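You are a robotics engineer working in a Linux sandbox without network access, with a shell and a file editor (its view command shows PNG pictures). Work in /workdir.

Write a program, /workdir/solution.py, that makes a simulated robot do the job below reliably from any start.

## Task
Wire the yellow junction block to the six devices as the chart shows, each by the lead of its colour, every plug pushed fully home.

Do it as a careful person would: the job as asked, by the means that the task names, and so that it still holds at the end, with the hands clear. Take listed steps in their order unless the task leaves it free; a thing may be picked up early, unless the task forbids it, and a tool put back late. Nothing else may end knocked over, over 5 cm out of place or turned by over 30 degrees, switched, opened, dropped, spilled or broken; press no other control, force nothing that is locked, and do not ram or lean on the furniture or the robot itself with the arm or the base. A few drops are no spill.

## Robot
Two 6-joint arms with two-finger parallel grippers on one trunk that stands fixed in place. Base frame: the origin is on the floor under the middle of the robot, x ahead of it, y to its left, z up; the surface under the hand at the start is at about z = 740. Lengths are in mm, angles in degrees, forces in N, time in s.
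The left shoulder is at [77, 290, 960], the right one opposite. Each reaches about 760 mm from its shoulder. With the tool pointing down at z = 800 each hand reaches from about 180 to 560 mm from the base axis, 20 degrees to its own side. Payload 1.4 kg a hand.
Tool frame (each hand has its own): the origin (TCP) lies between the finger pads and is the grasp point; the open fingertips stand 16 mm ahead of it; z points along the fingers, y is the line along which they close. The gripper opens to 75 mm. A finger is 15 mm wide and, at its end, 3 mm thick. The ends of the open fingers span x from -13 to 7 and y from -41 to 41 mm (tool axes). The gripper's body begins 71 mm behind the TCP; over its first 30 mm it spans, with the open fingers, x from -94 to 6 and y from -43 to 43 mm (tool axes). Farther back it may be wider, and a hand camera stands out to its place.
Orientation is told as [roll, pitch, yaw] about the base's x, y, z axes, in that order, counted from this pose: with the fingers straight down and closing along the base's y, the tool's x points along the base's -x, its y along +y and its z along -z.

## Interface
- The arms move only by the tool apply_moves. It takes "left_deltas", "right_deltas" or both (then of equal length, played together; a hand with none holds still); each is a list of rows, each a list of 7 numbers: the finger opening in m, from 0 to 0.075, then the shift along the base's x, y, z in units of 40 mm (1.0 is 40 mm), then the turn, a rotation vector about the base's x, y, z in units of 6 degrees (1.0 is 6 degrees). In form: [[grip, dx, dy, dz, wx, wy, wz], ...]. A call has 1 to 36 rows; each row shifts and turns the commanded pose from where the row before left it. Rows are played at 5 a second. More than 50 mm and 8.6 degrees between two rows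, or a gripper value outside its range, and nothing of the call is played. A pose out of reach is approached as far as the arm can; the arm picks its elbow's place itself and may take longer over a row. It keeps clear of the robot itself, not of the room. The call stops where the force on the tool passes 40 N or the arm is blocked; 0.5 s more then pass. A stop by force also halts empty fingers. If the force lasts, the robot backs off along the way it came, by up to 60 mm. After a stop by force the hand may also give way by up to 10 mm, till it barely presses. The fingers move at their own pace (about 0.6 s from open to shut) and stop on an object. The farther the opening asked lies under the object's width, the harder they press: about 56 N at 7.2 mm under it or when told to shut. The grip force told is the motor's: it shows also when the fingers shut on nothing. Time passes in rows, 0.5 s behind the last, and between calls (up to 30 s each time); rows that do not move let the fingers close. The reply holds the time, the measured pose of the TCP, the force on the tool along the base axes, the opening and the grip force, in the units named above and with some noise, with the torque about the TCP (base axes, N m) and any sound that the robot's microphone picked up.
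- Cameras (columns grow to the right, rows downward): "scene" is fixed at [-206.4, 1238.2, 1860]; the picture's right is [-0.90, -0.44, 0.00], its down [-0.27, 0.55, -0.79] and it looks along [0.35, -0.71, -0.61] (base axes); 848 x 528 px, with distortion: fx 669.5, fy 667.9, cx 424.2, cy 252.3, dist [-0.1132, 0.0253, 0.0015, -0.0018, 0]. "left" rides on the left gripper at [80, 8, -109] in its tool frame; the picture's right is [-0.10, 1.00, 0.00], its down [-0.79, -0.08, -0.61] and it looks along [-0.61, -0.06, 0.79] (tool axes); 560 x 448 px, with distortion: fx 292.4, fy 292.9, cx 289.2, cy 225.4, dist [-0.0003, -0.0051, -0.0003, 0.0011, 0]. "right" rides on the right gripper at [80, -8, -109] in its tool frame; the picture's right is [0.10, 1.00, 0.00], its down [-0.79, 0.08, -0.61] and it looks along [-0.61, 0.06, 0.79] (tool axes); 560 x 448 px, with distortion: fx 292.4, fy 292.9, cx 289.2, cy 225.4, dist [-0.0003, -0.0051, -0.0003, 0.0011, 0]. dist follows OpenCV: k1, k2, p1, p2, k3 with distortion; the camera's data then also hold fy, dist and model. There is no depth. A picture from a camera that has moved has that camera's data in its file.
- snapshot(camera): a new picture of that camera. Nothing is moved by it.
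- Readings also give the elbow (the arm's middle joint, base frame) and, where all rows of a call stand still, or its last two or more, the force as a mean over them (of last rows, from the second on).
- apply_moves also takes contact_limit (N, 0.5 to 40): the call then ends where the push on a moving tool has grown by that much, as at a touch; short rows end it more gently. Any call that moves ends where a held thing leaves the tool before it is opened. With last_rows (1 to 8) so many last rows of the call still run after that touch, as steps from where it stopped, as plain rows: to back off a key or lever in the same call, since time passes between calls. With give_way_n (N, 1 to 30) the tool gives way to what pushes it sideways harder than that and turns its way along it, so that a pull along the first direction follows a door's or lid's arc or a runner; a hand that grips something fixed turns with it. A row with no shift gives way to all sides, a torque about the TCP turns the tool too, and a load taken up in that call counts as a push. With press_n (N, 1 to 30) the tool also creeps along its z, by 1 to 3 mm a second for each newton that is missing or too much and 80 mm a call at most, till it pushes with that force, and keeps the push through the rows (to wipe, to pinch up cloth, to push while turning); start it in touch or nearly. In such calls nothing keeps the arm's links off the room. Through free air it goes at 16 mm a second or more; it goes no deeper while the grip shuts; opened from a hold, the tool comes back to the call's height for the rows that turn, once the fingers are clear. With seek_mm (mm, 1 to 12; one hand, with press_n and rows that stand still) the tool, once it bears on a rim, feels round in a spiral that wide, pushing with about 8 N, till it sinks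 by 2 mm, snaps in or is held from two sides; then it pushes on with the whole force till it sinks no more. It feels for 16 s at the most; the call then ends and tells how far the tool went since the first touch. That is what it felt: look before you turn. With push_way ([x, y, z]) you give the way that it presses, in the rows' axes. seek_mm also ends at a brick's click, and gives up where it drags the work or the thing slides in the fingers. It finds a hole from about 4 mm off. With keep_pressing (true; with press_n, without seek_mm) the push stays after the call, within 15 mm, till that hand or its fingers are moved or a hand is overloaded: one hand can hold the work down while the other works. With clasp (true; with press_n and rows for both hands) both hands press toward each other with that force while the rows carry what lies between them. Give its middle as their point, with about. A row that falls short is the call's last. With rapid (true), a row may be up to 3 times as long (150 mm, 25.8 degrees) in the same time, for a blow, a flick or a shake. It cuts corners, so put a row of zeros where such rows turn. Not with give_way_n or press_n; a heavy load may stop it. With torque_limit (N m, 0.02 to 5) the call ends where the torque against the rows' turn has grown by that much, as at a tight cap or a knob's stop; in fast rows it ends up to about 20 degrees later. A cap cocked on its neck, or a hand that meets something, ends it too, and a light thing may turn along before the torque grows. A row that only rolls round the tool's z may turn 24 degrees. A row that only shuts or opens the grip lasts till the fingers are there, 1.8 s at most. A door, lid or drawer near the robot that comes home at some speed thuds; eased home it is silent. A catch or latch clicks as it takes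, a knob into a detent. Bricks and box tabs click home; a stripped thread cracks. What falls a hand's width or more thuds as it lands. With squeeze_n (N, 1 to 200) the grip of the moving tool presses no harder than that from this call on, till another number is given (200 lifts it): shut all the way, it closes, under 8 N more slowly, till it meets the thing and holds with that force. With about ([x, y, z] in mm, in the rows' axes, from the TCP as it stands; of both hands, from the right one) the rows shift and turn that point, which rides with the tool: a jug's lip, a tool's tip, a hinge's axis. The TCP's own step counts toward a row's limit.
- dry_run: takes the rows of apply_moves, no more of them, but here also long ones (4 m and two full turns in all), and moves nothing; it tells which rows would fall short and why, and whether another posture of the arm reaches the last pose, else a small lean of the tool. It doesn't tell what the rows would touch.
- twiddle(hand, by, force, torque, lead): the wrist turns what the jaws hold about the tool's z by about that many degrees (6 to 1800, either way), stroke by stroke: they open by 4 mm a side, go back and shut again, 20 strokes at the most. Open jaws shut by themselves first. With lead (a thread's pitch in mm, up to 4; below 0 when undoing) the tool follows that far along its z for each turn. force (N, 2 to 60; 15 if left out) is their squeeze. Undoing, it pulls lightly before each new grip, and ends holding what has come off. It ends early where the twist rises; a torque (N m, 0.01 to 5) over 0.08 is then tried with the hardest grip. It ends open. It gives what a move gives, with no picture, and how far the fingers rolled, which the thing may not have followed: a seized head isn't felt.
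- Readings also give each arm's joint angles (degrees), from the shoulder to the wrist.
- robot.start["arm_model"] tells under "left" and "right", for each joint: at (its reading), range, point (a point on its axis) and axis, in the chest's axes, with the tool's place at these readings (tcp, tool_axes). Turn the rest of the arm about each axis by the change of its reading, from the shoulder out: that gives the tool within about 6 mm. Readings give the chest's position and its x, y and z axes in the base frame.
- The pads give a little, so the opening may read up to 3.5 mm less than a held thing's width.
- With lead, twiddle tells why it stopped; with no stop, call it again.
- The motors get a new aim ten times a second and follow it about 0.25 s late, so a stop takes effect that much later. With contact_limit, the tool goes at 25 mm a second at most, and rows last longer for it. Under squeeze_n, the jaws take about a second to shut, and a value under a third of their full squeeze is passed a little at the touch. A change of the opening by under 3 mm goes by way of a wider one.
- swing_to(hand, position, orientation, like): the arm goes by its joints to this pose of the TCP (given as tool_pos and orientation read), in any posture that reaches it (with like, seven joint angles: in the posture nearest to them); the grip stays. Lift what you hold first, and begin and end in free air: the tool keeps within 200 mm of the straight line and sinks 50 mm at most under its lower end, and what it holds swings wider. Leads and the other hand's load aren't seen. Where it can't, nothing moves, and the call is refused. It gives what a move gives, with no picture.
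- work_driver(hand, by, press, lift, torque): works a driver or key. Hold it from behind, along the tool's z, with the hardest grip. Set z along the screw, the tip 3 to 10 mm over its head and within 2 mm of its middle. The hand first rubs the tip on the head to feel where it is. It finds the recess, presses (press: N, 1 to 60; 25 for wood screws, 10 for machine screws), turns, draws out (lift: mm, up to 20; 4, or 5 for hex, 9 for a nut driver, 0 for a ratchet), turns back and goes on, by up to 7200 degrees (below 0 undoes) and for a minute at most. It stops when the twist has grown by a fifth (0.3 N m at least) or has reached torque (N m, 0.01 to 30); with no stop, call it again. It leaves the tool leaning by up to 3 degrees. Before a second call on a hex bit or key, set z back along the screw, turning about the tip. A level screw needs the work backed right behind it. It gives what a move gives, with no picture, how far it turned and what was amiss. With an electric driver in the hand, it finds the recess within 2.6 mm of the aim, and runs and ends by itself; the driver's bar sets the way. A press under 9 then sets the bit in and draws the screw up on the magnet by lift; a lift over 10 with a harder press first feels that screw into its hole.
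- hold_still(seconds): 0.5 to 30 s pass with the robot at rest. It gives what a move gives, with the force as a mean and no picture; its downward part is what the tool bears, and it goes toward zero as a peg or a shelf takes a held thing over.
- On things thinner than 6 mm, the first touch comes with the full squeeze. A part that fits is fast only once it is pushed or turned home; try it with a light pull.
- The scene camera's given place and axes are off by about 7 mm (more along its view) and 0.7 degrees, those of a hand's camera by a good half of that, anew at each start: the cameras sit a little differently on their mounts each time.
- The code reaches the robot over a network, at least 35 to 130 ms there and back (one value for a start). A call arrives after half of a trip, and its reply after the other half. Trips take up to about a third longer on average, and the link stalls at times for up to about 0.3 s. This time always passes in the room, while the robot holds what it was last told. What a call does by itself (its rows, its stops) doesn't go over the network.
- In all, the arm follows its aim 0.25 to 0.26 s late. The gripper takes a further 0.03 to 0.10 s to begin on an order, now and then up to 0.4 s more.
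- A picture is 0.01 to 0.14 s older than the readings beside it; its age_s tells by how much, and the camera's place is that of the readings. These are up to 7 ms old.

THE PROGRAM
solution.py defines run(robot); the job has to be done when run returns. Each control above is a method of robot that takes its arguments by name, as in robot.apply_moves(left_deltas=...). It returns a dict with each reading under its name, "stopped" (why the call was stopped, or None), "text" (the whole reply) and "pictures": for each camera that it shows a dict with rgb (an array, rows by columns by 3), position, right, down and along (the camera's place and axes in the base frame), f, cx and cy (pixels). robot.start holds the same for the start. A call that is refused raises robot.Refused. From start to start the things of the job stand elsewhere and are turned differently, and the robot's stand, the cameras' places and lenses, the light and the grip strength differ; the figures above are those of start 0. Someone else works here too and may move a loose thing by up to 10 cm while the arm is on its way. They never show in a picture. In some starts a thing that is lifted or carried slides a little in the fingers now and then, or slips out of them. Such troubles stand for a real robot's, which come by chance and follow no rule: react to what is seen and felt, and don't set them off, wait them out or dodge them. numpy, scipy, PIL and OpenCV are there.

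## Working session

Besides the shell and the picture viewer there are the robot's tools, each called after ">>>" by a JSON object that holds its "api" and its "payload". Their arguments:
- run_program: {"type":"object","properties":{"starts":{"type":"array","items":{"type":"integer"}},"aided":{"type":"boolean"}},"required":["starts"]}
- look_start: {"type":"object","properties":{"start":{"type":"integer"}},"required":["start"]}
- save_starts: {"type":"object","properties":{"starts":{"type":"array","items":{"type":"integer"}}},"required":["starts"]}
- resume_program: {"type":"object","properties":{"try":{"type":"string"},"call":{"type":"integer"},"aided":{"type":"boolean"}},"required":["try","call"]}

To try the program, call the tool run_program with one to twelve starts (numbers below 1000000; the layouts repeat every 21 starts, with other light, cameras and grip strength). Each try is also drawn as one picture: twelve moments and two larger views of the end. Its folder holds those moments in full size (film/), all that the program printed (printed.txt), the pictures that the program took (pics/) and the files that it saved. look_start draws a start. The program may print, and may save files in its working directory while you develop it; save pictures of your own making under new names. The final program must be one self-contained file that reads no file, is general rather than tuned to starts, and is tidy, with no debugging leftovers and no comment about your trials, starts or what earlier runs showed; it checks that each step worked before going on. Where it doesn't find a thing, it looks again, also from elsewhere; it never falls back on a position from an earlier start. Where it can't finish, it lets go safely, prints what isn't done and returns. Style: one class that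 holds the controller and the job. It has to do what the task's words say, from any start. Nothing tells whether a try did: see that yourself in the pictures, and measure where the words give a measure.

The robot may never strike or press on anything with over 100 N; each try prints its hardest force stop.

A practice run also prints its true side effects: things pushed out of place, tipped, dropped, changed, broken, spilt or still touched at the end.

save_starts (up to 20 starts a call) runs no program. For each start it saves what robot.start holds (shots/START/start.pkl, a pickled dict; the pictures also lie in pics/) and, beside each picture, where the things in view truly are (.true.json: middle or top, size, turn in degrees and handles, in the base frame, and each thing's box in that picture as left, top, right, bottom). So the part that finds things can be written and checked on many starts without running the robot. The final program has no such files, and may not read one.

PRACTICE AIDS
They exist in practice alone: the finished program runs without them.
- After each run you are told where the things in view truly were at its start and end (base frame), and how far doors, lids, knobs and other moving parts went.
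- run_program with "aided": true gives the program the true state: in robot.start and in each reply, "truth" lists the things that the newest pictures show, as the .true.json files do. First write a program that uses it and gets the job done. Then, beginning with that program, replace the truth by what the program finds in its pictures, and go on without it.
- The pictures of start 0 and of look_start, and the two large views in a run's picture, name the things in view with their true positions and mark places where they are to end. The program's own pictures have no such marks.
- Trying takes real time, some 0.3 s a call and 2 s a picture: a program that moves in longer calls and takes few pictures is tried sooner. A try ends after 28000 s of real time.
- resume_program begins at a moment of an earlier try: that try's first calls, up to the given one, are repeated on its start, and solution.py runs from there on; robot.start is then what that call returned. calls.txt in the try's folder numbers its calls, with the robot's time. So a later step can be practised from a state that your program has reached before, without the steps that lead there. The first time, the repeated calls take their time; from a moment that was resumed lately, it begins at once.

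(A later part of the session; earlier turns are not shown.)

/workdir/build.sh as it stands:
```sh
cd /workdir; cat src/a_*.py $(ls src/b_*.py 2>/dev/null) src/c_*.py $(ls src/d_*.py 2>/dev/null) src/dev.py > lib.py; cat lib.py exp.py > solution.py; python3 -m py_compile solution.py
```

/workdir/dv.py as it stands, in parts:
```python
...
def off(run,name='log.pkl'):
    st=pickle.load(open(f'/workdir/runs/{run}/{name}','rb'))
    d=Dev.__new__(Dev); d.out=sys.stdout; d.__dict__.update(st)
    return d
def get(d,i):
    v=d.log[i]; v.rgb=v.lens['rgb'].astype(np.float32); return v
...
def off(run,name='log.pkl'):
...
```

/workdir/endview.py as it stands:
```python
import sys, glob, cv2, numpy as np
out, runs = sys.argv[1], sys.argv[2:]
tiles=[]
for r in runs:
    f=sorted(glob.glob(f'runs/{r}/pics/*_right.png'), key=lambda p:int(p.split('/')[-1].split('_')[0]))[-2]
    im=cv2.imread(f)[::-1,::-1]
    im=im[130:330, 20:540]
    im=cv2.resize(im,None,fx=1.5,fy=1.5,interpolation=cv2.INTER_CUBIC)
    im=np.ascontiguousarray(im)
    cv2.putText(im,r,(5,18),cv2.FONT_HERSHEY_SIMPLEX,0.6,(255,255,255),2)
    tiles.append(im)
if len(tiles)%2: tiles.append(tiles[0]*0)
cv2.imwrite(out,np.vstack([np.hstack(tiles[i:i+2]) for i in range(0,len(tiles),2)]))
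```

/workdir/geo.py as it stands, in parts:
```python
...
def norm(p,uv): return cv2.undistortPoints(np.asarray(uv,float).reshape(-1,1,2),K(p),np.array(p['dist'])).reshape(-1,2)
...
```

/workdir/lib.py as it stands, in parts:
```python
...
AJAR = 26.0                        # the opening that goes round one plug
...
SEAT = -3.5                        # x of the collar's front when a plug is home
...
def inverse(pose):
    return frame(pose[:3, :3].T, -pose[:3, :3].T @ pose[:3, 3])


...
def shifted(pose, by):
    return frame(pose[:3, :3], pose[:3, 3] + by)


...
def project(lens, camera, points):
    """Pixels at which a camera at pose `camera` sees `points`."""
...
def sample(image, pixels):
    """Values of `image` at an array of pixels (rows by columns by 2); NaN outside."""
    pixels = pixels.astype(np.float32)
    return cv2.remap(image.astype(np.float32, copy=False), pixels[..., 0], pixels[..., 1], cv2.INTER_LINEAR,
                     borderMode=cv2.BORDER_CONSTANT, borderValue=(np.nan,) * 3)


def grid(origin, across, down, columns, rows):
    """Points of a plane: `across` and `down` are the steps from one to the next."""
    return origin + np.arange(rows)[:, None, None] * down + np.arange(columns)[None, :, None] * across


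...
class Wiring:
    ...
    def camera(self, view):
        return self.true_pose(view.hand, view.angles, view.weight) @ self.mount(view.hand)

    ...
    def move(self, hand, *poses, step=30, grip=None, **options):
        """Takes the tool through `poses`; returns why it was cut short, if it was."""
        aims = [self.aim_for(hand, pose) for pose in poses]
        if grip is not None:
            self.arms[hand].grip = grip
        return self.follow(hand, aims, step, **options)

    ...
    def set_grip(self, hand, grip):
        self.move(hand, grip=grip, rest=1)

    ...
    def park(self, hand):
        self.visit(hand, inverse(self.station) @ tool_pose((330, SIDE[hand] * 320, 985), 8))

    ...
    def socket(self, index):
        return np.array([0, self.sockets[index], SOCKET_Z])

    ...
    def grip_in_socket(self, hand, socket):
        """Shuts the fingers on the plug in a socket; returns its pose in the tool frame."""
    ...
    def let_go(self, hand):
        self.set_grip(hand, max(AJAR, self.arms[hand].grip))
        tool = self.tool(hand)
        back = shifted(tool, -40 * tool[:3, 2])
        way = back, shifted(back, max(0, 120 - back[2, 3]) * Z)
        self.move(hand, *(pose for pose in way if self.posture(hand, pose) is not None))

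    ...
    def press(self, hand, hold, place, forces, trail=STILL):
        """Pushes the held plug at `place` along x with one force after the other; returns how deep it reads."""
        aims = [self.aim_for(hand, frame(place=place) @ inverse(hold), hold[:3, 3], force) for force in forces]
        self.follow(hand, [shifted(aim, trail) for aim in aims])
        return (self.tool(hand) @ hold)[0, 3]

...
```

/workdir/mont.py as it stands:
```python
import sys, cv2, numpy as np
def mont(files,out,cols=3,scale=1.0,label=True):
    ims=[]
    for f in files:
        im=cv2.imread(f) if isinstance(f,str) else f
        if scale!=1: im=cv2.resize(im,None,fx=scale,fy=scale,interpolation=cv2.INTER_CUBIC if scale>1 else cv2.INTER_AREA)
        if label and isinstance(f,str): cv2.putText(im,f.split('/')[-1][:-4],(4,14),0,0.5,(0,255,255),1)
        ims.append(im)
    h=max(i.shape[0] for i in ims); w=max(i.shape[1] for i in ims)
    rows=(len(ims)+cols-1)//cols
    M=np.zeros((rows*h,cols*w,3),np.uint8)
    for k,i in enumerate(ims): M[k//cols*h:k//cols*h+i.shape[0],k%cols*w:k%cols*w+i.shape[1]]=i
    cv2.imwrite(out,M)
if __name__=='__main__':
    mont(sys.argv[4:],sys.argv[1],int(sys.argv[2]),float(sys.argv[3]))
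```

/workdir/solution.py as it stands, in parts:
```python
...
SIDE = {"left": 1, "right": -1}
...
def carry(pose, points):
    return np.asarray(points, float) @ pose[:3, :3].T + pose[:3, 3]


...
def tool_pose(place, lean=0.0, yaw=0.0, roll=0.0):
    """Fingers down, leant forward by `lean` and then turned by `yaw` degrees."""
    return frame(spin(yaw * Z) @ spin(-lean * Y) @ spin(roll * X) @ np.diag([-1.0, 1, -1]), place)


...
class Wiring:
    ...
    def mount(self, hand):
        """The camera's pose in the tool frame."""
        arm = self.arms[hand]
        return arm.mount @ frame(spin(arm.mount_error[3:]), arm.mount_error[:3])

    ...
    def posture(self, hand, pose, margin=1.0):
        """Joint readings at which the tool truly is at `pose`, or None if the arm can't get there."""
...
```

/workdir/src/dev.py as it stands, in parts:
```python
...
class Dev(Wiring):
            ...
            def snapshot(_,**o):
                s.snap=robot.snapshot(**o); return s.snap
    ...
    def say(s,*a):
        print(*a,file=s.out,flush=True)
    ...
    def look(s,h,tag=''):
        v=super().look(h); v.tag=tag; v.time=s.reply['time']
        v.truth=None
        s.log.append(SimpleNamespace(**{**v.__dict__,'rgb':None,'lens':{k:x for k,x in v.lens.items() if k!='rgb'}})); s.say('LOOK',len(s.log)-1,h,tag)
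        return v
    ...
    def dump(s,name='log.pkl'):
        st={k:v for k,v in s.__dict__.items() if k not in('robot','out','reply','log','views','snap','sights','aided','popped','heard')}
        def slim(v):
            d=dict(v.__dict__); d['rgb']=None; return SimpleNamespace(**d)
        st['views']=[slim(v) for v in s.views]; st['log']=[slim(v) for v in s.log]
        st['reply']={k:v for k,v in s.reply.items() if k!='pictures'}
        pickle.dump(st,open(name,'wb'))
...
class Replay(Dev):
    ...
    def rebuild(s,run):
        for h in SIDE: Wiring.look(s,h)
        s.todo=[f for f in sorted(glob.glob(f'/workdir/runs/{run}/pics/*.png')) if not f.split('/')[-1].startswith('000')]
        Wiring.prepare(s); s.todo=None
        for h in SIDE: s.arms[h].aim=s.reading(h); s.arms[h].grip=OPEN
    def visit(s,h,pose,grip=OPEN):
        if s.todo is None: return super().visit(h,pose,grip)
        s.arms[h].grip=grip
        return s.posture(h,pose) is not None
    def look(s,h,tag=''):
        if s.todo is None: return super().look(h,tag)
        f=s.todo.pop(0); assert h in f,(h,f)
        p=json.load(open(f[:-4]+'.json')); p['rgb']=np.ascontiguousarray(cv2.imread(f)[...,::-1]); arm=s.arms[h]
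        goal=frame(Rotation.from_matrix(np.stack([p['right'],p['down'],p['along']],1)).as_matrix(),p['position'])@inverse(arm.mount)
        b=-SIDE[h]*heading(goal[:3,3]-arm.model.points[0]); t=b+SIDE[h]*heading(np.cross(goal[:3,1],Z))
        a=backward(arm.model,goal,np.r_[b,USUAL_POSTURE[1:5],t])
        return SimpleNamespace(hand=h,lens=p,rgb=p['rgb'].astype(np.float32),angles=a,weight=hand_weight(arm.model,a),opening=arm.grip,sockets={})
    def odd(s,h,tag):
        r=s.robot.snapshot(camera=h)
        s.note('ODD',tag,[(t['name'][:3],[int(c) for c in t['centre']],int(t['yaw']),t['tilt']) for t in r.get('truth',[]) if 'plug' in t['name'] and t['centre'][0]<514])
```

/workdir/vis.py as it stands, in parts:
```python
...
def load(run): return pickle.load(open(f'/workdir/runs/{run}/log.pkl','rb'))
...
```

```bash
cd /workdir && ls runs/030_start703/pics | grep png | tail -16; cat dv.py | head -60; sed -n 1,120p src/b_plug.py
```

```text
570_left.png
573_left.png
575_right.png
577_left.png
579_left.png
581_left.png
583_left.png
585_left.png
587_left.png
590_right.png
592_right.png
594_right.png
596_right.png
598_right.png
600_right.png
602_left.png
import sys
exec(open('/workdir/lib.py').read())
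from mont import mont
def off(run,name='log.pkl'):
    st=pickle.load(open(f'/workdir/runs/{run}/{name}','rb'))
    d=Dev.__new__(Dev); d.out=sys.stdout; d.__dict__.update(st)
    return d
def get(d,i):
    v=d.log[i]; v.rgb=v.lens['rgb'].astype(np.float32); return v
def upimg(v,lab=None,box=None,s=1,gamma=0.7):
    im=(np.clip((v.lens['rgb'][::-1,::-1,::-1]/255.)**gamma*1.1,0,1)*255).astype(np.uint8)
    if box: im=im[box[1]:box[3],box[0]:box[2]]
    im=cv2.resize(im,None,fx=s,fy=s,interpolation=cv2.INTER_CUBIC)
    if lab is not None: cv2.putText(im,str(lab),(4,18),0,0.6,(0,255,255),2)
    return im
def sight(d,v):
    return sight_of(v.lens,d.camera(v),hand_mask(v.lens,d.mount(v.hand),v.opening))
def draw(S,plugs,s=1.0,box=None,lab=None,gamma=.7):
    im=(np.clip((S.lens['rgb'][...,::-1]/255.)**gamma*1.1,0,1)*255).astype(np.uint8)
    H,W=im.shape[:2]
    im=cv2.resize(im,None,fx=s,fy=s,interpolation=cv2.INTER_CUBIC); txt=[]
    def cont(m,c):
        m=cv2.resize(m.astype(np.float32),None,fx=s,fy=s)>.5
        cv2.drawContours(im,cv2.findContours(m.astype(np.uint8),cv2.RETR_LIST,cv2.CHAIN_APPROX_NONE)[0],-1,c,1)
    cont(S.hidden,(255,255,0))
    for p in plugs:
        pose=getattr(p,'pose',p)
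        c,m=silhouette(SimpleNamespace(eye=S.camera[:3,3],focal=S.lens['f'],rays=S.rays.reshape(-1,3)),pose)
        cont(m.reshape(H,W),(255,255,255)); cont(c.reshape(H,W),(0,0,255))
        if hasattr(p,'match'): txt.append((f'{p.colour[:3]}{p.match:.2f}',project(S.lens,S.camera,pose[:3,3])))
    im=np.ascontiguousarray(im[::-1,::-1])
    for t,q in txt: cv2.putText(im,t,(int((W-q[0])*s)-20,int((H-q[1])*s)-12),0,.4,(0,255,255),1)
    if box: im=np.ascontiguousarray(im[int(box[1]*s):int(box[3]*s),int(box[0]*s):int(box[2]*s)])
    if lab is not None: cv2.putText(im,str(lab),(4,18),0,0.5,(0,255,255),1)
    return im
def mosaic(d,views,s=0.6,z=7.,lab=None):
    pts=grid(np.array([20,480,z]),-Y/s,-X/s,int(920*s),int(320*s)); acc=0; ws=1e-9
    for v in views:
        v.rgb=v.lens['rgb'].astype(np.float32); cam=d.camera(v); px=project(v.lens,cam,pts)
        im=sample(v.rgb,px); m=sample((~hand_mask(v.lens,d.mount(v.hand),v.opening)).astype(np.float32),px)
        ok=np.nan_to_num(m)>.99; im=np.nan_to_num(im); im=im/np.median(im[ok],axis=0)*(105,125,150)
        w=ok*np.exp(-np.abs(pts[...,1]-cam[1,3])/6.)
        w=w/1e-30*1e-30; acc=acc+im*w[...,None]; ws=ws*0+ws+w if np.ndim(ws) else w+1e-300
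    im=np.ascontiguousarray(np.clip(acc/ws[...,None],0,255).astype(np.uint8)[...,::-1])
    if lab: cv2.putText(im,lab,(4,im.shape[0]-6),0,0.5,(0,255,255),1)
    return im
def story(run,first=0,n=18,s=0.66,cols=3):
    import re
    d=off(run); L=open(f'/workdir/runs/{run}/dev.txt').read().split('\n'); looks=[]; ims=[]
    for l in L:
        if l.startswith('LOOK'): looks.append(int(l.split()[1]))
        if '== job' in l or '== end' in l:
            sv=[d.log[i] for i in looks[-4:] if d.log[i].opening>70 and d.camera(d.log[i])[2,3]>220][-4:]
            if len(ims)<first or len(ims)>=first+n: ims.append(None); continue
            ims.append(mosaic(d,sv,s,lab=f'{len(ims)} '+l[2:].replace('== job','').replace("'",'')[:56]))
    mont([i for i in ims if i is not None],'tmp/a.png',cols)
def surveys(run):
    d=off(run); looks=[]; out=[]
    for l in open(f'/workdir/runs/{run}/dev.txt'):
        if l.startswith('LOOK'): looks.append(int(l.split()[1]))


# ---------------------------------------------------------------- plugs in pictures

# A plug's frame lies in the front face of its collar, x along the pin.
# Its parts: from, to (along x) and radius.
METAL_PARTS = np.array([(0, 8.5, 2.5), (-11.3, 0, 7.2)])
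COLOURED_PARTS = np.array([(-30.2, -11.3, 6.9), (-32, -30, 6.0), (-34, -32, 4.8), (-39, -34, 3.9),
                           (-44.5, -39, 3.3), (-58, -44.5, 2.25)])
PLUG_RADIUS = 7.2
PIN = 9.0
TILT_SCALE = (6.5, 10, 20), (0, 8, 20)   # the tilt that a plug's outline fits, and its true tilt
# Each colour against the bench's, as logarithms: red over blue, and magenta over green.
VIVID = {"orange": (1.41, -0.02), "yellow": (1.46, -0.41), "green": (0.04, -0.47), "purple": (0.0, 0.43)}
NEUTRAL = 0.19                     # red over blue of grey, black and metal
COLOURS = [*VIVID, "grey", "black"]
BENCH_CORNERS = np.array([(-330, -425), (-3, 432)])


def tint_of(rgb):
    """Logarithms of red over blue, of magenta over green, and of the brightness."""
    return np.log(rgb + 3) @ np.float32([[1, 0.5, 1 / 3], [0, -1, 1 / 3], [-1, 0.5, 1 / 3]])


def ramp(value, low, high):
    return np.clip((value - low) / (high - low), 0, 1)


def finger_corners(opening, side):
    """Corners of a finger in the tool frame."""
    corners = np.array([(7, 0, 16.5), (-3, 0, 16.5), (7, 3, 16.5), (-3, 3, 16.5),
                        (7, 0, -50), (-62, 0, -50), (7, 24, -50), (-62, 24, -50)])
    return (corners + opening / 2 * Y) * (1, side, 1)


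def hand_mask(lens, mount, opening):
    """True where a hand's picture shows the hand itself."""
    mask = np.zeros(lens["rgb"].shape[:2], np.uint8)
    for side in (1, -1):
        outline = cv2.convexHull(project(lens, mount, finger_corners(opening, side)).astype(np.float32))
        cv2.fillConvexPoly(mask, np.round(outline * 8).astype(np.int32), 1, shift=3)
    mask[int(project(lens, mount, (-62, 0, -50))[1]):] = 1
    return mask > 0


def bench_tint(tint, on_bench):
    """The bench's own tint at each pixel, soft shadows included."""
    small, weight = tint[::4, ::4], on_bench[::4, ::4].astype(np.float32)
    bench = np.median(small[weight > 0] if weight.any() else small.reshape(-1, 3), axis=0)
    for spread, reach in ((0.12, 24), (0.08, 10), (0.07, 4), (0.06, 2.5)):
        alike = weight * np.exp(-(((small - bench) * (1, 1, 0.2)) ** 2).sum(2) / spread ** 2).astype(np.float32)
        bench = ((cv2.GaussianBlur(small * alike[..., None], (0, 0), reach) + 0.01 * bench)
                 / (cv2.GaussianBlur(alike, (0, 0), reach)[..., None] + 0.01))
    return cv2.resize(bench.astype(np.float32), tint.shape[1::-1])


def sight_of(lens, camera, hidden):
    """A picture of the bench, sorted by how much each pixel shows of each lead's colour."""
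    height, width = hidden.shape
    ray = rays(lens, camera, np.mgrid[:height, :width][::-1].reshape(2, -1).T).reshape(height, width, 3)
    ground = camera[:2, 3] - ray[..., :2] * (camera[2, 3] / np.minimum(ray[..., 2:], -1e-3))
    on_bench = ~hidden & ((ground > BENCH_CORNERS[0]) & (ground < BENCH_CORNERS[1])).all(2)
    tint = tint_of(cv2.GaussianBlur(lens["rgb"].astype(np.float32), (0, 0), 0.7))
    tint = tint - bench_tint(tint, on_bench)
    tints = np.float32(list(VIVID.values()))
    length = np.linalg.norm(tints, axis=1)
    along = tint[..., :2] @ (tints.T / length)
    shares = {name: ramp(along[..., k] / length[k], 0.25, 0.75) * (along.argmax(2) == k)
              for k, name in enumerate(VIVID)}
    vivid = np.max(list(shares.values()), axis=0)
    plain = 1 - cv2.dilate(ramp(vivid, 0.1, 0.6), np.ones((5, 5), np.uint8))
    neutral = ramp(tint[..., 0] / NEUTRAL, 0.25, 0.75)
    dark = ramp(-tint[..., 2], 0.15, 0.35)
    black = dark * ramp(tint[..., 0] - 0.15 * tint[..., 2], 0.07, 0.17) * (1 - vivid)
    shares.update(grey=neutral * (1 - dark) * plain, black=black)
    solid = np.max([vivid, neutral, black], axis=0)
    sure = {**shares, "black": black * ramp(-tint[..., 2], 0.25, 0.45) * plain, "any": solid}
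    traces = {name: np.where(on_bench, ramp(cv2.GaussianBlur(share, (0, 0), 0.8), 0.15, 0.45), np.nan)
              for name, share in sure.items()}
    return SimpleNamespace(lens=lens, camera=camera, hidden=hidden, on_bench=on_bench, shares=shares, solid=solid,
                           plain=plain, traces=traces,
                           rays=(ray / np.linalg.norm(ray, axis=2, keepdims=True)).astype(np.float32))


def seen_at(sight, image, points):
    """Values of one of a sight's images where it shows `points`."""
    return sample(image, project(sight.lens, sight.camera, points))


def window_on(sight, plug, colour, reach):
    """Rays, colour shares, solidity and weights of the pixels within `reach` of a plug's axis."""
    ends = carry(plug, np.outer((-48, 4), X))
    scale = sight.lens["f"] / np.linalg.norm(ends.mean(0) - sight.camera[:3, 3])
    mask = np.zeros(sight.hidden.shape, np.uint8)
    cv2.line(mask, *project(sight.lens, sight.camera, ends).round().astype(int).tolist(), 1, int(2 * reach * scale) + 1)
    stride = max(1, int(scale * 0.9 + 0.5))
    where = tuple(stride * k for k in np.nonzero((mask & ~sight.hidden)[::stride, ::stride]))
    others = np.max([sight.shares[name][where] for name in VIVID if name != colour], axis=0)
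    return SimpleNamespace(eye=sight.camera[:3, 3], focal=sight.lens["f"], rays=sight.rays[where],
                           own=sight.shares[colour][where], solid=sight.solid[where], uncovered=1 - others,
                           plain=sight.plain[where], like_metal={"grey": 1, "black": 1, "yellow": 0.5}.get(colour, 0))


def silhouette(window, plug):
    """How much of each of a window's pixels the plug's coloured parts and its metal would take up."""
    axis, origin = plug[:3, 0].astype(np.float32), (plug[:3, 3] - window.eye).astype(np.float32)
    cos = window.rays @ axis
    sin2 = np.maximum(1 - cos * cos, 1e-3)
    aside2 = (window.rays @ np.cross(axis, origin)) ** 2 / sin2
    along = (cos * (window.rays @ origin) - axis @ origin) / sin2
    stretch = sin2 / np.maximum(cos * cos, 0.04)
    blur = 2.5 * np.linalg.norm(origin) / window.focal
    covers = []
    for parts in (COLOURED_PARTS, METAL_PARTS):
        first, last, radius = parts.T.astype(np.float32)[..., None]
        inside = (radius - np.sqrt(aside2 + (along - np.clip(along, first, last)) ** 2 * stretch)).max(0)
        covers.append(np.clip(0.5 + inside / blur, 0, 1))
    coloured, metal = covers
    return (coloured, metal * (1 - coloured)) if axis @ origin > 0 else (coloured * (1 - metal), metal)
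```

```bash
cd /workdir && python3 endview.py tmp/x.png 029_start703 029_start706 029_start709 029_start710 029_start711 029_start713
```

```text
(no output)
```

View /workdir/tmp/x.png

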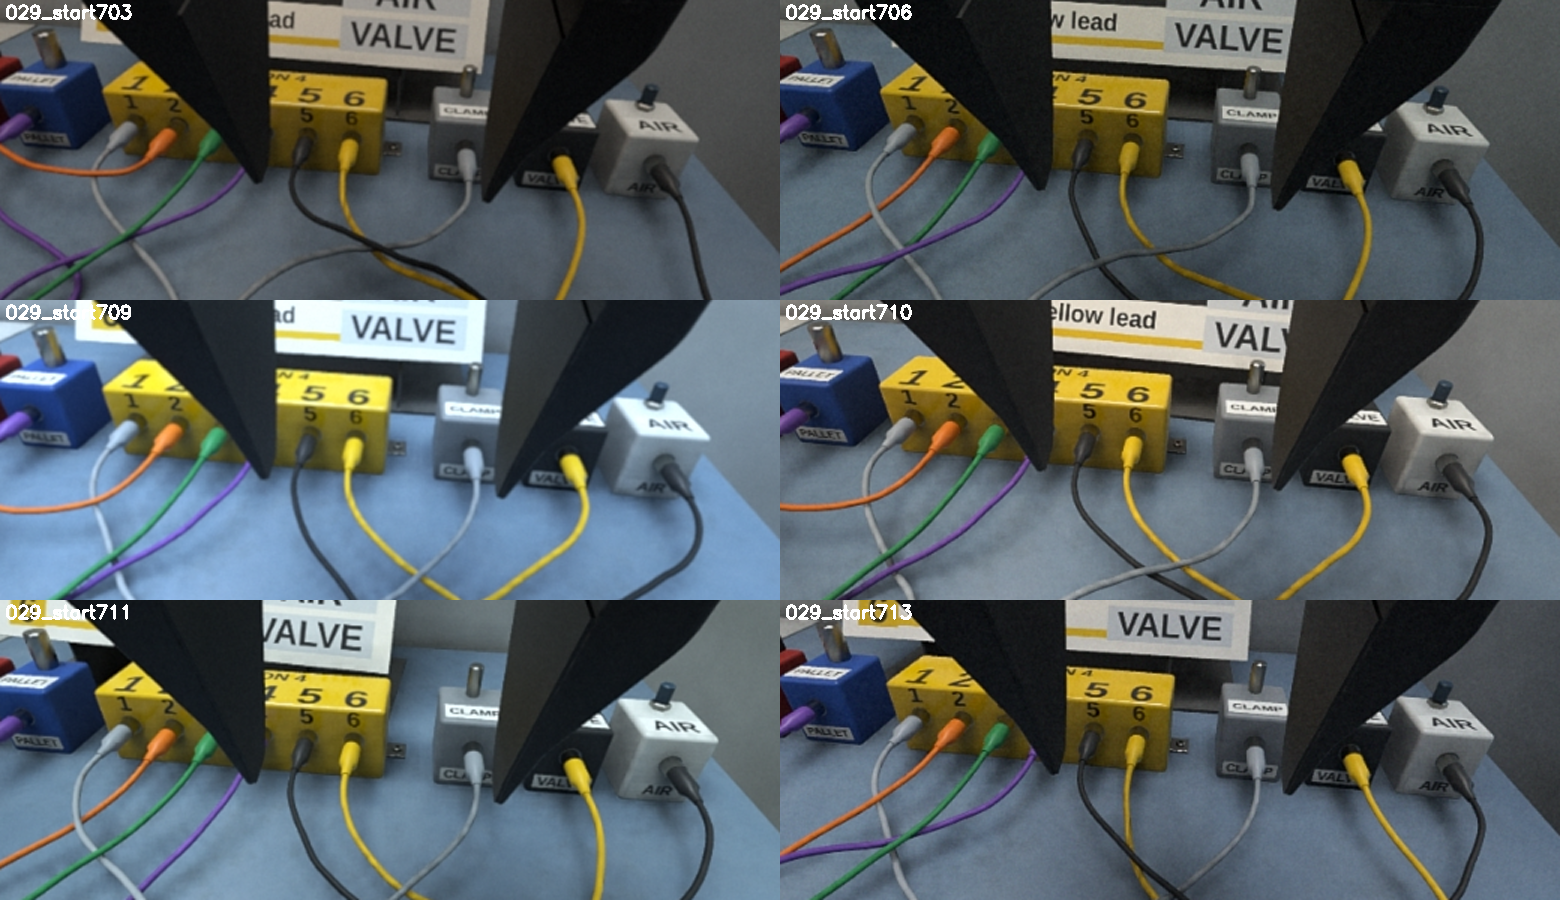

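```bash
cd /workdir && cat > t31.py <<'EOF'
from dv import *
d=off('030_start703')
V=d.log[-12:]
print([v.tag for v in V])
rows=[]
for grp in (0,1,2):
    tiles=[]
    for k in sorted(range(12),key=lambda k:-d.sockets[k]):
        vs=[V[i] for i in range(grp,12,3)]
        v=min(vs,key=lambda v:abs(d.camera(v)[1,3]-d.sockets[k]))
        rgb=v.lens['rgb'].astype(np.float32)
        s=4
        pts=grid(d.socket(k)+(10,16,0),-Y/s,-X/s,32*s,64*s)
        im=np.nan_to_num(sample(rgb,project(v.lens,d.camera(v),pts)))
        im=np.ascontiguousarray((np.clip((im/255)**.7*1.1,0,1)*255).astype(np.uint8)[...,::-1])
        for x in (0,-3.5,-14.8,-33.7):
            y=int((10-x)*s); cv2.line(im,(0,y),(10,y),(0,255,255),1)
        tiles.append(im)
    rows.append(np.hstack(tiles))
    print(d.camera(V[grp])[:3,3].round())
cv2.imwrite('tmp/a.png',np.vstack(rows))
EOF
python3 t31.py
```

```text
['top -60 60 115 5', 'top -50 60 110 15', 'top -90 60 90 25', 'top -60 270 115 5', 'top -50 270 110 15', 'top -90 270 90 25', 'top -60 60 115 5', 'top -50 60 110 15', 'top -90 60 90 25', 'top -60 270 115 5', 'top -50 270 110 15', 'top -90 270 90 25']
[-156.   66.  217.]
[-160.   66.  194.]
[-211.   65.  153.]
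```

View /workdir/tmp/a.png

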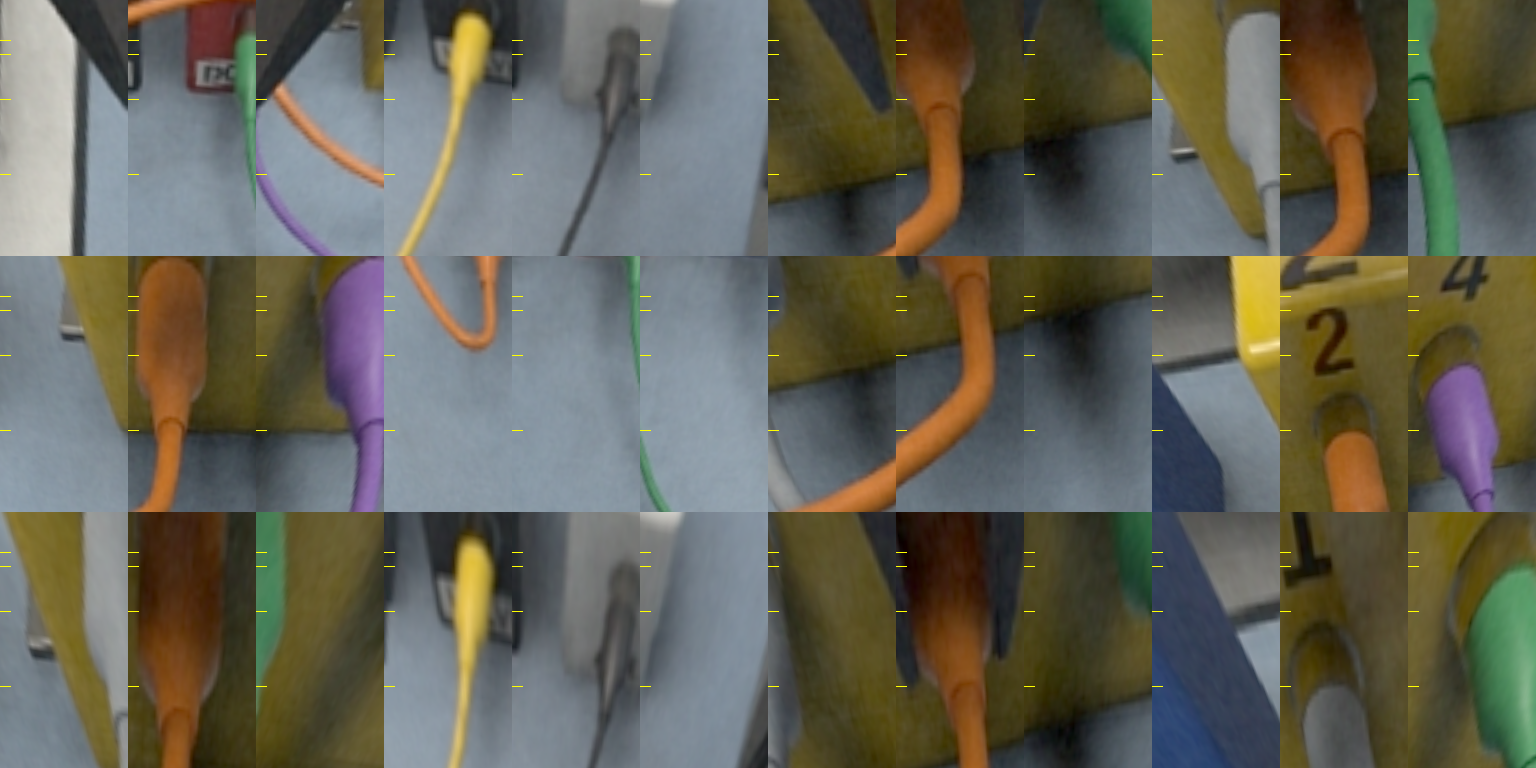

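```bash
cd /workdir && sed -i "s#^print(\[v.tag for v in V\])#fs=['577_left','579_left','581_left','583_left','585_left','587_left','590_right','592_right','594_right','596_right','598_right','600_right']\nfor v,f in zip(V,fs): v.lens['rgb']=np.ascontiguousarray(cv2.imread(f'runs/030_start703/pics/{f}.png')[...,::-1])#" t31.py && python3 t31.py
```

```text
[-156.   66.  217.]
[-160.   66.  194.]
[-211.   65.  153.]
```

View /workdir/tmp/a.png

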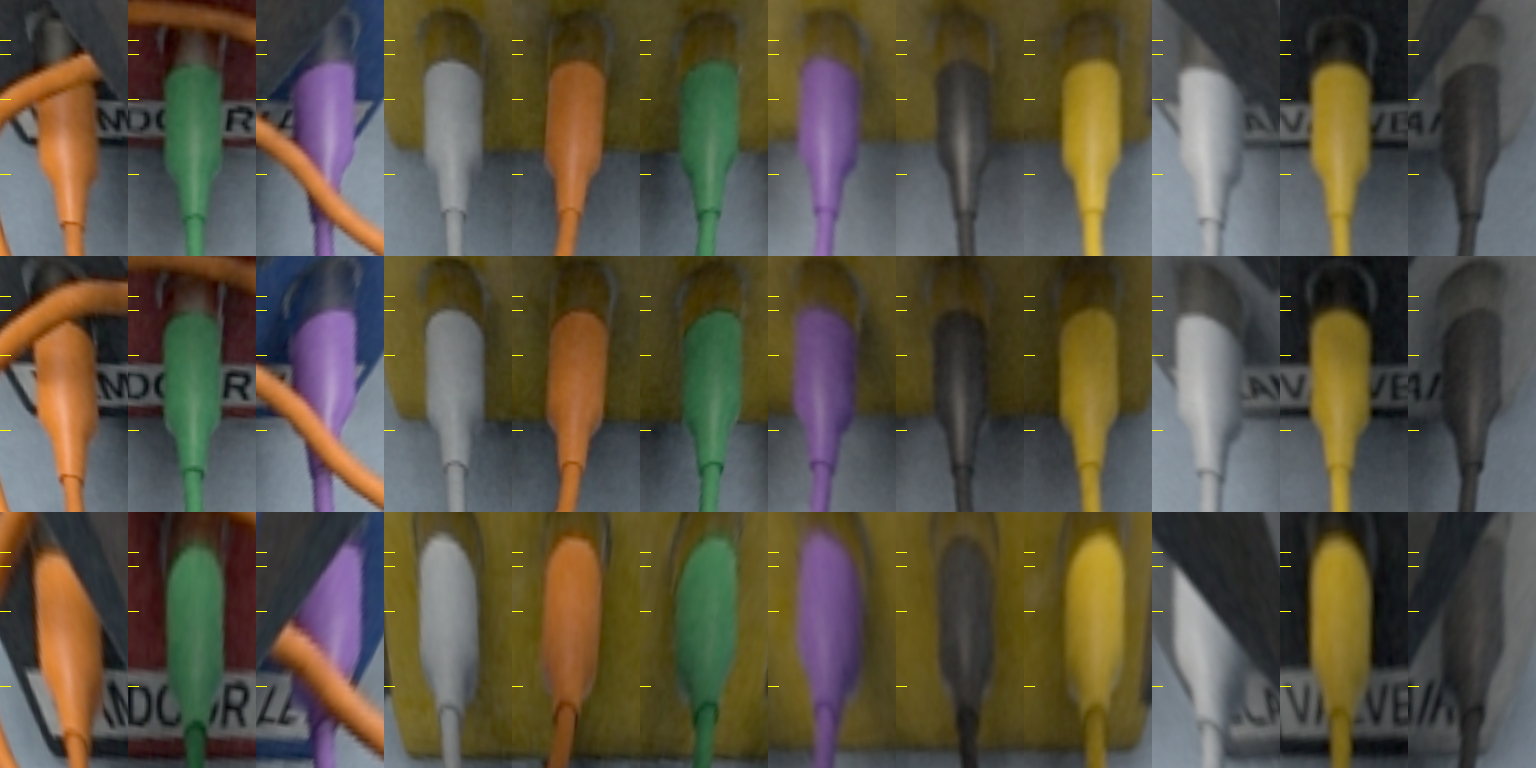

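```bash
cd /workdir && ls runs/029_start703; sed -n 440,500p runs/029_start703/calls.txt | cut -c1-220; cat runs/029_start703/printed.txt
```

```text
calls.txt
film
film.png
pics
printed.txt
solution.py
440 1005.0 s snapshot
441 1007.5 s apply_moves
442 1007.5 s snapshot
443 1007.6 s snapshot
444 1011.9 s apply_moves
445 1014.5 s apply_moves
446 1015.4 s apply_moves
447 1019.3 s apply_moves
448 1020.7 s apply_moves
449 1022.0 s apply_moves
450 1023.8 s apply_moves
451 1026.4 s apply_moves
452 1027.3 s apply_moves
453 1031.1 s apply_moves
454 1032.1 s apply_moves
455 1033.4 s apply_moves
456 1035.2 s apply_moves
457 1037.7 s apply_moves
458 1038.9 s apply_moves
459 1039.8 s apply_moves
460 1043.6 s apply_moves
461 1045.0 s apply_moves
462 1046.4 s apply_moves
463 1048.5 s apply_moves
464 1051.1 s apply_moves
465 1052.2 s apply_moves
466 1053.2 s apply_moves
467 1057.0 s apply_moves
468 1057.9 s apply_moves
469 1059.3 s apply_moves
470 1061.2 s apply_moves
471 1063.8 s apply_moves
472 1065.0 s apply_moves
473 1065.9 s apply_moves
474 1069.7 s apply_moves
475 1071.5 s apply_moves
476 1072.8 s apply_moves
477 1074.8 s apply_moves
478 1077.3 s apply_moves
479 1078.5 s apply_moves
480 1080.1 s apply_moves
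481 1083.9 s apply_moves
482 1085.1 s apply_moves
483 1086.4 s apply_moves
484 1088.8 s apply_moves
485 1091.3 s apply_moves
486 1093.9 s apply_moves
487 1094.8 s apply_moves
488 1098.6 s apply_moves
489 1099.6 s apply_moves
490 1100.9 s apply_moves
491 1102.9 s apply_moves
492 1105.4 s apply_moves
493 1106.6 s apply_moves
494 1107.5 s apply_moves
495 1111.3 s apply_moves
496 1112.2 s apply_moves
497 1113.6 s apply_moves
498 1115.7 s apply_moves
499 1118.2 s apply_moves
500 1119.2 s apply_moves
All six leads are plugged in.
```

```bash
cd /workdir && cp exp.py exp_replay703.py && cat > exp.py <<'EOF'
class Run(Replay):
    def play(s,h,rows,**o):
        r=super().play(h,rows,**o)
        s.odd(h,f'{len(rows)} {o} w{s.reply[h+"_width"]} F{s.reply[h+"_contact_force"]}')
        return r
    def work(s):
        s.rebuild('029_start703')
        s.pushed=set(range(12)); s.home=set(range(12))
        s.arms['left'].grip=0
        s.say(s.tool('left')[:3,3], s.reply['left_width'], s.reply['left_contact_force'])
        s.odd('left','start'); s.robot.snapshot(camera='scene')
        s.set_grip('left',AJAR)
        tool=s.tool('left')
        for k in (10,20,30,40):
            s.move('left',shifted(tool,-k*tool[:3,2]))
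        s.let_go('left')
        s.park('left')
def run(robot):
    d=Run(robot)
    try: d.work()
    finally: d.dump()
EOF
sh build.sh
```

```text
(no output)
```

>>> {"api": "resume_program", "payload": {"try": "029_start703", "call": 481, "aided": true}}

```text
start 703: the program ran to its end; ended at 1107 s after 20 calls; force stops 0; side effects: none; picture: runs/031_start703/film.png
truly, at the start (base frame, mm): grey lead middle [310.0, 18.0, 744.0]; grey plug middle [443.0, -7.0, 747.0], turned -116.0 degrees; grey plug middle [415.0, -73.0, 747.0], turned -116.0 degrees; orange lead middle [346.0, 242.0, 743.0]; orange plug middle [479.0, 283.0, 747.0], turned -90.0 degrees; orange plug middle [478.0, 199.0, 747.0], turned -90.0 degrees; green lead middle [266.0, -354.0, 743.0]; green plug middle [381.0, -276.0, 747.0], turned -74.0 degrees; green plug middle [405.0, -357.0, 747.0], turned -74.0 degrees; purple lead middle [285.0, 364.0, 743.0]; purple plug middle [416.0, 406.0, 747.0], turned -90.0 degrees; purple plug middle [417.0, 322.0, 747.0], turned -90.0 degrees; black lead middle [339.0, 77.0, 744.0]; black plug middle [465.0, 141.0, 747.0], turned -77.0 degrees; black plug middle [471.0, 65.0, 747.0], turned -79.0 degrees; yellow lead middle [341.0, -120.0, 743.0]
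truly, at the end (base frame, mm): grey lead middle [413.0, -20.0, 770.0]; grey plug middle [513.0, -166.0, 779.0], turned -91.0 degrees; grey plug middle [514.0, 120.0, 780.0], turned -89.0 degrees; orange lead middle [490.0, 264.0, 783.0]; orange plug middle [512.0, 370.0, 778.0], turned 95.0 degrees; orange plug middle [510.0, 83.0, 779.0], turned 87.0 degrees; green lead middle [396.0, 167.0, 759.0]; green plug middle [514.0, 292.0, 779.0], turned -89.0 degrees; green plug middle [514.0, 44.0, 780.0], turned -90.0 degrees; purple lead middle [415.0, 109.0, 761.0]; purple plug middle [514.0, 7.0, 780.0], turned -92.0 degrees; purple plug middle [514.0, 216.0, 779.0], turned -89.0 degrees; black lead middle [409.0, -189.0, 777.0]; black plug middle [514.0, -33.0, 779.0], turned 90.0 degrees; black plug middle [514.0, -320.0, 780.0], turned -90.0 degrees; yellow lead middle [397.0, -165.0, 772.0]
```

```bash
cd /workdir && cp solution_final_v2.py solution.py; cut -c1-250 runs/031*/dev.txt; ls runs/031*/pics | grep png | tail -12
```

```text
# 1083.9 chart ['grey', 'orange', 'green', 'purple', 'black', 'yellow'] [-191.  344.  267.  191. -345. -268.] [0.97 0.98 0.98 0.93 0.96 0.96] 0.25
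[-30.74198248 343.93652873  51.06725942] 12.7 [-5.3, 0.7, 1.6]
# 1083.9 ODD start [('gre', [513, -166, 779], -91, 92), ('ora', [513, 369, 776], 100, 100), ('ora', [510, 83, 779], 87, 92)]
  t 1099.5 l n 1 {} tcp [-23.3 345.4  53.6] lag [-7.5 -1.4 -2.6] F [0.5, 0.8, 0.6] w 25.7 0.7 
# 1099.5 ODD 1 {} w25.7 F[0.5, 0.8, 0.6] [('gre', [513, -166, 779], -91, 92), ('ora', [513, 369, 777], 99, 97), ('ora', [510, 83, 779], 87, 92)]
  t 1100.3 l n 1 {} tcp [-18.  346.4  62.4] lag [-9.8 -0.9  0.2] F [-0.4, -0.3, -0.5] w 25.7 0.0 
# 1100.3 ODD 1 {} w25.7 F[-0.4, -0.3, -0.5] [('gre', [513, -166, 779], -91, 92), ('ora', [513, 370, 778], 95, 95), ('ora', [510, 83, 779], 87, 92)]
  t 1101.1 l n 1 {} tcp [-19.2 346.7  72. ] lag [-12.9  -1.2  -0.5] F [3.2, 0.8, 0.0] w 25.7 0.1 
# 1101.1 ODD 1 {} w25.7 F[3.2, 0.8, 0.0] [('gre', [513, -166, 779], -91, 92), ('ora', [513, 370, 778], 95, 95), ('ora', [510, 83, 779], 87, 92)]
  t 1101.9 l n 1 {} tcp [-23.5 347.   81.1] lag [-13.   -1.5  -0.5] F [0.5, 0.2, -0.9] w 25.7 0.0 
# 1101.9 ODD 1 {} w25.7 F[0.5, 0.2, -0.9] [('gre', [513, -166, 779], -91, 92), ('ora', [512, 370, 778], 95, 95), ('ora', [510, 83, 779], 87, 92)]
  t 1102.7 l n 1 {} tcp [-28.  346.9  90.1] lag [-12.7  -1.4  -0.5] F [4.1, 0.4, -0.6] w 25.7 0.1 
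# 1102.7 ODD 1 {} w25.7 F[4.1, 0.4, -0.6] [('gre', [513, -166, 779], -91, 92), ('ora', [512, 370, 778], 95, 95), ('ora', [510, 83, 779], 87, 92)]
  t 1103.5 l n 1 {} tcp [-28.  346.9  89.9] lag [-12.7  -1.4  -0.3] F [1.4, 0.2, -0.3] w 25.7 0.0 
# 1103.5 ODD 1 {} w25.7 F[1.4, 0.2, -0.3] [('gre', [513, -166, 779], -91, 92), ('ora', [512, 370, 778], 95, 95), ('ora', [510, 83, 779], 87, 92)]
  t 1104.7 l n 3 {} tcp [-36.  348.6 125.6] lag [-11.2  -1.8  -0.7] F [-0.7, -0.7, -1.1] w 25.7 0.0 
# 1104.7 ODD 3 {} w25.7 F[-0.7, -0.7, -1.1] [('gre', [513, -166, 779], -91, 92), ('ora', [512, 370, 778], 95, 95), ('ora', [510, 83, 779], 87, 92)]
  t 1107.1 l n 9 {} tcp [-189.   299.5  247. ] lag [-10.6  -0.3  -1.3] F [0.0, 0.7, -1.2] w 74.5 0.0 
# 1107.1 ODD 9 {} w74.5 F[0.0, 0.7, -1.2] [('gre', [513, -166, 779], -91, 92), ('ora', [512, 370, 778], 95, 95), ('ora', [510, 83, 779], 87, 92)]
536_left.png
537_right.png
538_left.png
539_scene.png
541_left.png
543_left.png
545_left.png
547_left.png
549_left.png
551_left.png
553_left.png
555_left.png
```

```bash
cd /workdir; md5sum solution.py solution_final_v2.py; python3 - <<'EOF'
import json,glob
f=sorted(glob.glob('shots/*/pics/*scene.true.json'))[0]
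t=json.load(open(f))
t=t if isinstance(t,list) else t.get('things',t)
for x in t:
    if 'plug' not in x['name'] and 'lead' not in x['name']: print({k:v for k,v in x.items() if k!='box'})
EOF
cat > t32.py <<'EOF'
from dv import *
d=off('030_start703')
for x,z,lean in ((-60,115,5),(-50,110,5),(-40,115,5),(-30,120,10),(-20,120,15),(-10,125,20),(-40,105,10),(-30,110,15)):
    out=[]
    for k in range(12):
        h=max(d.pluggers[k],key=lambda own:SIDE[own]*d.sockets[k])
        out.append(int(d.posture(h,tool_pose((x,d.sockets[k],z),lean),3) is not None))
    p=tool_pose((x,0,z),lean); c=(p@d.mount('left'))[:3,3]; v=c-(-15,c[1],45)
    print(x,z,lean,out,'cam',c.round(),'elev',round(np.degrees(np.arctan2(v[2],-v[0]))),'dist',round(np.linalg.norm(v)),'body',carry(p,(-94,0,-71)).round(),'px',project(d.log[-12].lens,p@d.mount('left'),np.array([(-15,0,45.),(-15,80,45)])).round().tolist())
EOF
python3 t32.py; for r in 703 706 709 710 711 713; do tail -1 runs/029_start$r/calls.txt; done
```

```text
5f2f5496f20e9865747bac2562eb4da8  solution.py
5f2f5496f20e9865747bac2562eb4da8  solution_final_v2.py
-60 115 5 [1, 1, 1, 0, 1, 1, 1, 1, 1, 1, 1, 1] cam [-154.    6.  217.] elev 51 dist 221 body [ 27.   0. 194.] px [[295.0, 206.0], [402.0, 197.0]]
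-50 110 5 [1, 1, 1, 0, 1, 1, 1, 1, 1, 1, 1, 1] cam [-144.    6.  212.] elev 52 dist 211 body [ 37.   0. 189.] px [[294.0, 199.0], [407.0, 190.0]]
-40 115 5 [1, 1, 0, 0, 0, 1, 1, 1, 1, 1, 1, 1] cam [-134.    6.  217.] elev 55 dist 209 body [ 47.   0. 194.] px [[292.0, 184.0], [407.0, 174.0]]
-30 120 10 [1, 1, 1, 0, 1, 1, 1, 1, 1, 1, 1, 1] cam [-133.    6.  213.] elev 55 dist 205 body [ 50.   0. 206.] px [[290.0, 159.0], [409.0, 148.0]]
-20 120 15 [1, 1, 1, 0, 1, 1, 1, 1, 1, 1, 1, 1] cam [-130.    6.  204.] elev 54 dist 197 body [ 52.   0. 213.] px [[288.0, 137.0], [414.0, 125.0]]
-10 125 20 [1, 1, 1, 1, 1, 1, 1, 1, 1, 1, 1, 1] cam [-127.    6.  199.] elev 54 dist 191 body [ 54.   0. 224.] px [[285.0, 109.0], [420.0, 95.0]]
-40 105 10 [1, 1, 1, 0, 1, 1, 1, 1, 1, 1, 1, 1] cam [-143.    6.  198.] elev 50 dist 200 body [ 40.   0. 191.] px [[292.0, 184.0], [413.0, 173.0]]
-30 110 15 [1, 1, 1, 1, 1, 1, 1, 1, 1, 1, 1, 1] cam [-140.    6.  194.] elev 50 dist 195 body [ 42.   0. 203.] px [[290.0, 159.0], [415.0, 148.0]]
533 1178.3 s snapshot
543 1155.0 s snapshot
602 1293.0 s snapshot
529 1088.8 s snapshot
600 1284.1 s snapshot
478 1034.8 s snapshot
```

```bash
cd /workdir && ls shots | head -30; ls shots/* | head; f=$(ls shots/*/pics/*scene*.true.json | head -1); python3 -c "
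import json,sys
t=json.load(open('$f')); print(type(t), len(t))
for x in t: print(x['name'], x.get('centre'), x.get('size'))"; python3 -c "
import cv2
im=cv2.imread('start0/pics/000_scene.png'); print(im.shape)"
```

```text
0
1
10
11
12
13
14
15
16
17
18
19
2
20
3
4
5
6
7
8
9
shots/0:
pics
start.pkl

shots/1:
pics
start.pkl

shots/10:
pics
<class 'dict'> 2
(528, 848, 3)Traceback (most recent call last):
  File "<string>", line 4, in <module>
    for x in t: print(x['name'], x.get('centre'), x.get('size'))
                      ~^^^^^^^^
TypeError: string indices must be integers, not 'str'
```

View /workdir/runs/031_start703/pics/539_scene.png

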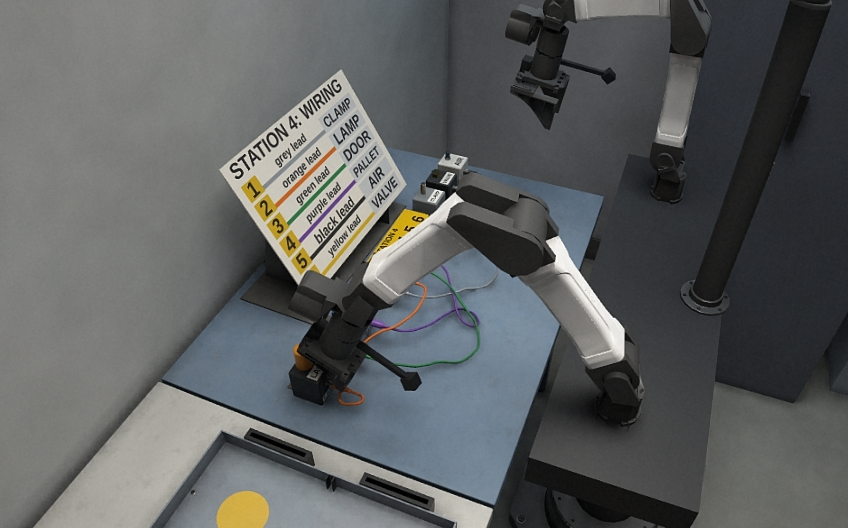

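```bash
cd /workdir && cat > exp_depth.py <<'EOF'
class Run(Replay):
    def owner(s,k): return max(s.pluggers[k],key=lambda own:SIDE[own]*s.sockets[k])
    def depth(s,h,k,shot=None):
        r=shot or s.robot.snapshot(camera=h)
        c=[t for t in r.get('truth',[]) if 'plug' in t['name'] and abs(carry(inverse(s.station),t['centre'])[1]-s.sockets[k])<12]
        return c[0]['centre'][0] if c else np.nan
    def tops(s,tag):
        for h in SIDE:
            for k in sorted(range(12),key=lambda k:SIDE[h]*s.sockets[k]):
                if s.owner(k)==h and s.visit(h,tool_pose((-40,s.sockets[k],110),15)):
                    v=s.look(h,tag); s.data.append((tag,k,s.wanted[k],s.sockets.copy(),{a:b for a,b in v.lens.items()},s.camera(v),[s.depth(h,j,s.snap) for j in range(12)]))
            s.park(h)
        s.say(tag,[(k,c,t[k]) for g,k,c,_,_,_,t in s.data if g==tag])
    def work(s):
        s.data=[]
        s.rebuild(RUN)
        s.pushed=set(range(12)); s.home=set(range(12))
        s.tops('A')
        for k,goal in PULL:
            h=s.owner(k)
            try:
                hold=s.grip_in_socket(h,k); place=s.socket(k)+SEAT*X
                for f in np.arange(4,12,0.4):
                    s.press(h,hold,place,[-f,-f])
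                    if not s.depth(h,k)>goal: break
                s.say('# pulled',k,f,s.depth(h,k),s.heard[-40:] if 'pop' in s.heard else '')
                s.press(h,hold,place,[-f+2,-2,-1,-1])
                s.let_go(h)
            except Trouble as t: s.say('#',t); s.let_go(h)
            s.park(h)
        s.tops('B')
def run(robot):
    d=Run(robot)
    try: d.work()
    finally: pickle.dump(d.data,open('data.pkl','wb'))
EOF
setexp(){ (echo "RUN='$1'; PULL=$2"; cat exp_depth.py) > exp.py; sh build.sh; }
setexp 029_start703 "[(4,512),(5,511),(9,511),(10,512)]"
```

```text
(no output)
```

>>> {"api": "resume_program", "payload": {"try": "029_start703", "call": 533, "aided": true}}

```text
start 703: the program ran to its end; ended at 1338 s after 158 calls; force stops 0; side effects: none; picture: runs/032_start703/film.png
truly, at the start (base frame, mm): grey lead middle [310.0, 18.0, 744.0]; grey plug middle [443.0, -7.0, 747.0], turned -116.0 degrees; grey plug middle [415.0, -73.0, 747.0], turned -116.0 degrees; orange lead middle [346.0, 242.0, 743.0]; orange plug middle [479.0, 283.0, 747.0], turned -90.0 degrees; orange plug middle [478.0, 199.0, 747.0], turned -90.0 degrees; green lead middle [266.0, -354.0, 743.0]; green plug middle [381.0, -276.0, 747.0], turned -74.0 degrees; green plug middle [405.0, -357.0, 747.0], turned -74.0 degrees; purple lead middle [285.0, 364.0, 743.0]; purple plug middle [416.0, 406.0, 747.0], turned -90.0 degrees; purple plug middle [417.0, 322.0, 747.0], turned -90.0 degrees; black lead middle [339.0, 77.0, 744.0]; black plug middle [465.0, 141.0, 747.0], turned -77.0 degrees; black plug middle [471.0, 65.0, 747.0], turned -79.0 degrees; yellow lead middle [341.0, -120.0, 743.0]
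truly, at the end (base frame, mm): grey lead middle [412.0, -21.0, 770.0]; grey plug middle [511.0, -166.0, 779.0], turned -90.0 degrees; grey plug middle [514.0, 120.0, 780.0], turned -89.0 degrees; orange lead middle [490.0, 264.0, 784.0]; orange plug middle [512.0, 370.0, 778.0], turned 96.0 degrees; orange plug middle [510.0, 83.0, 779.0], turned 87.0 degrees; green lead middle [396.0, 167.0, 759.0]; green plug middle [514.0, 292.0, 779.0], turned -89.0 degrees; green plug middle [514.0, 44.0, 780.0], turned -90.0 degrees; purple lead middle [415.0, 108.0, 761.0]; purple plug middle [514.0, 6.0, 780.0], turned -91.0 degrees; purple plug middle [514.0, 216.0, 780.0], turned -89.0 degrees; black lead middle [408.0, -190.0, 775.0]; black plug middle [512.0, -32.0, 779.0], turned 89.0 degrees; black plug middle [512.0, -320.0, 780.0], turned -90.0 degrees; yellow lead middle [396.0, -163.0, 771.0]
```

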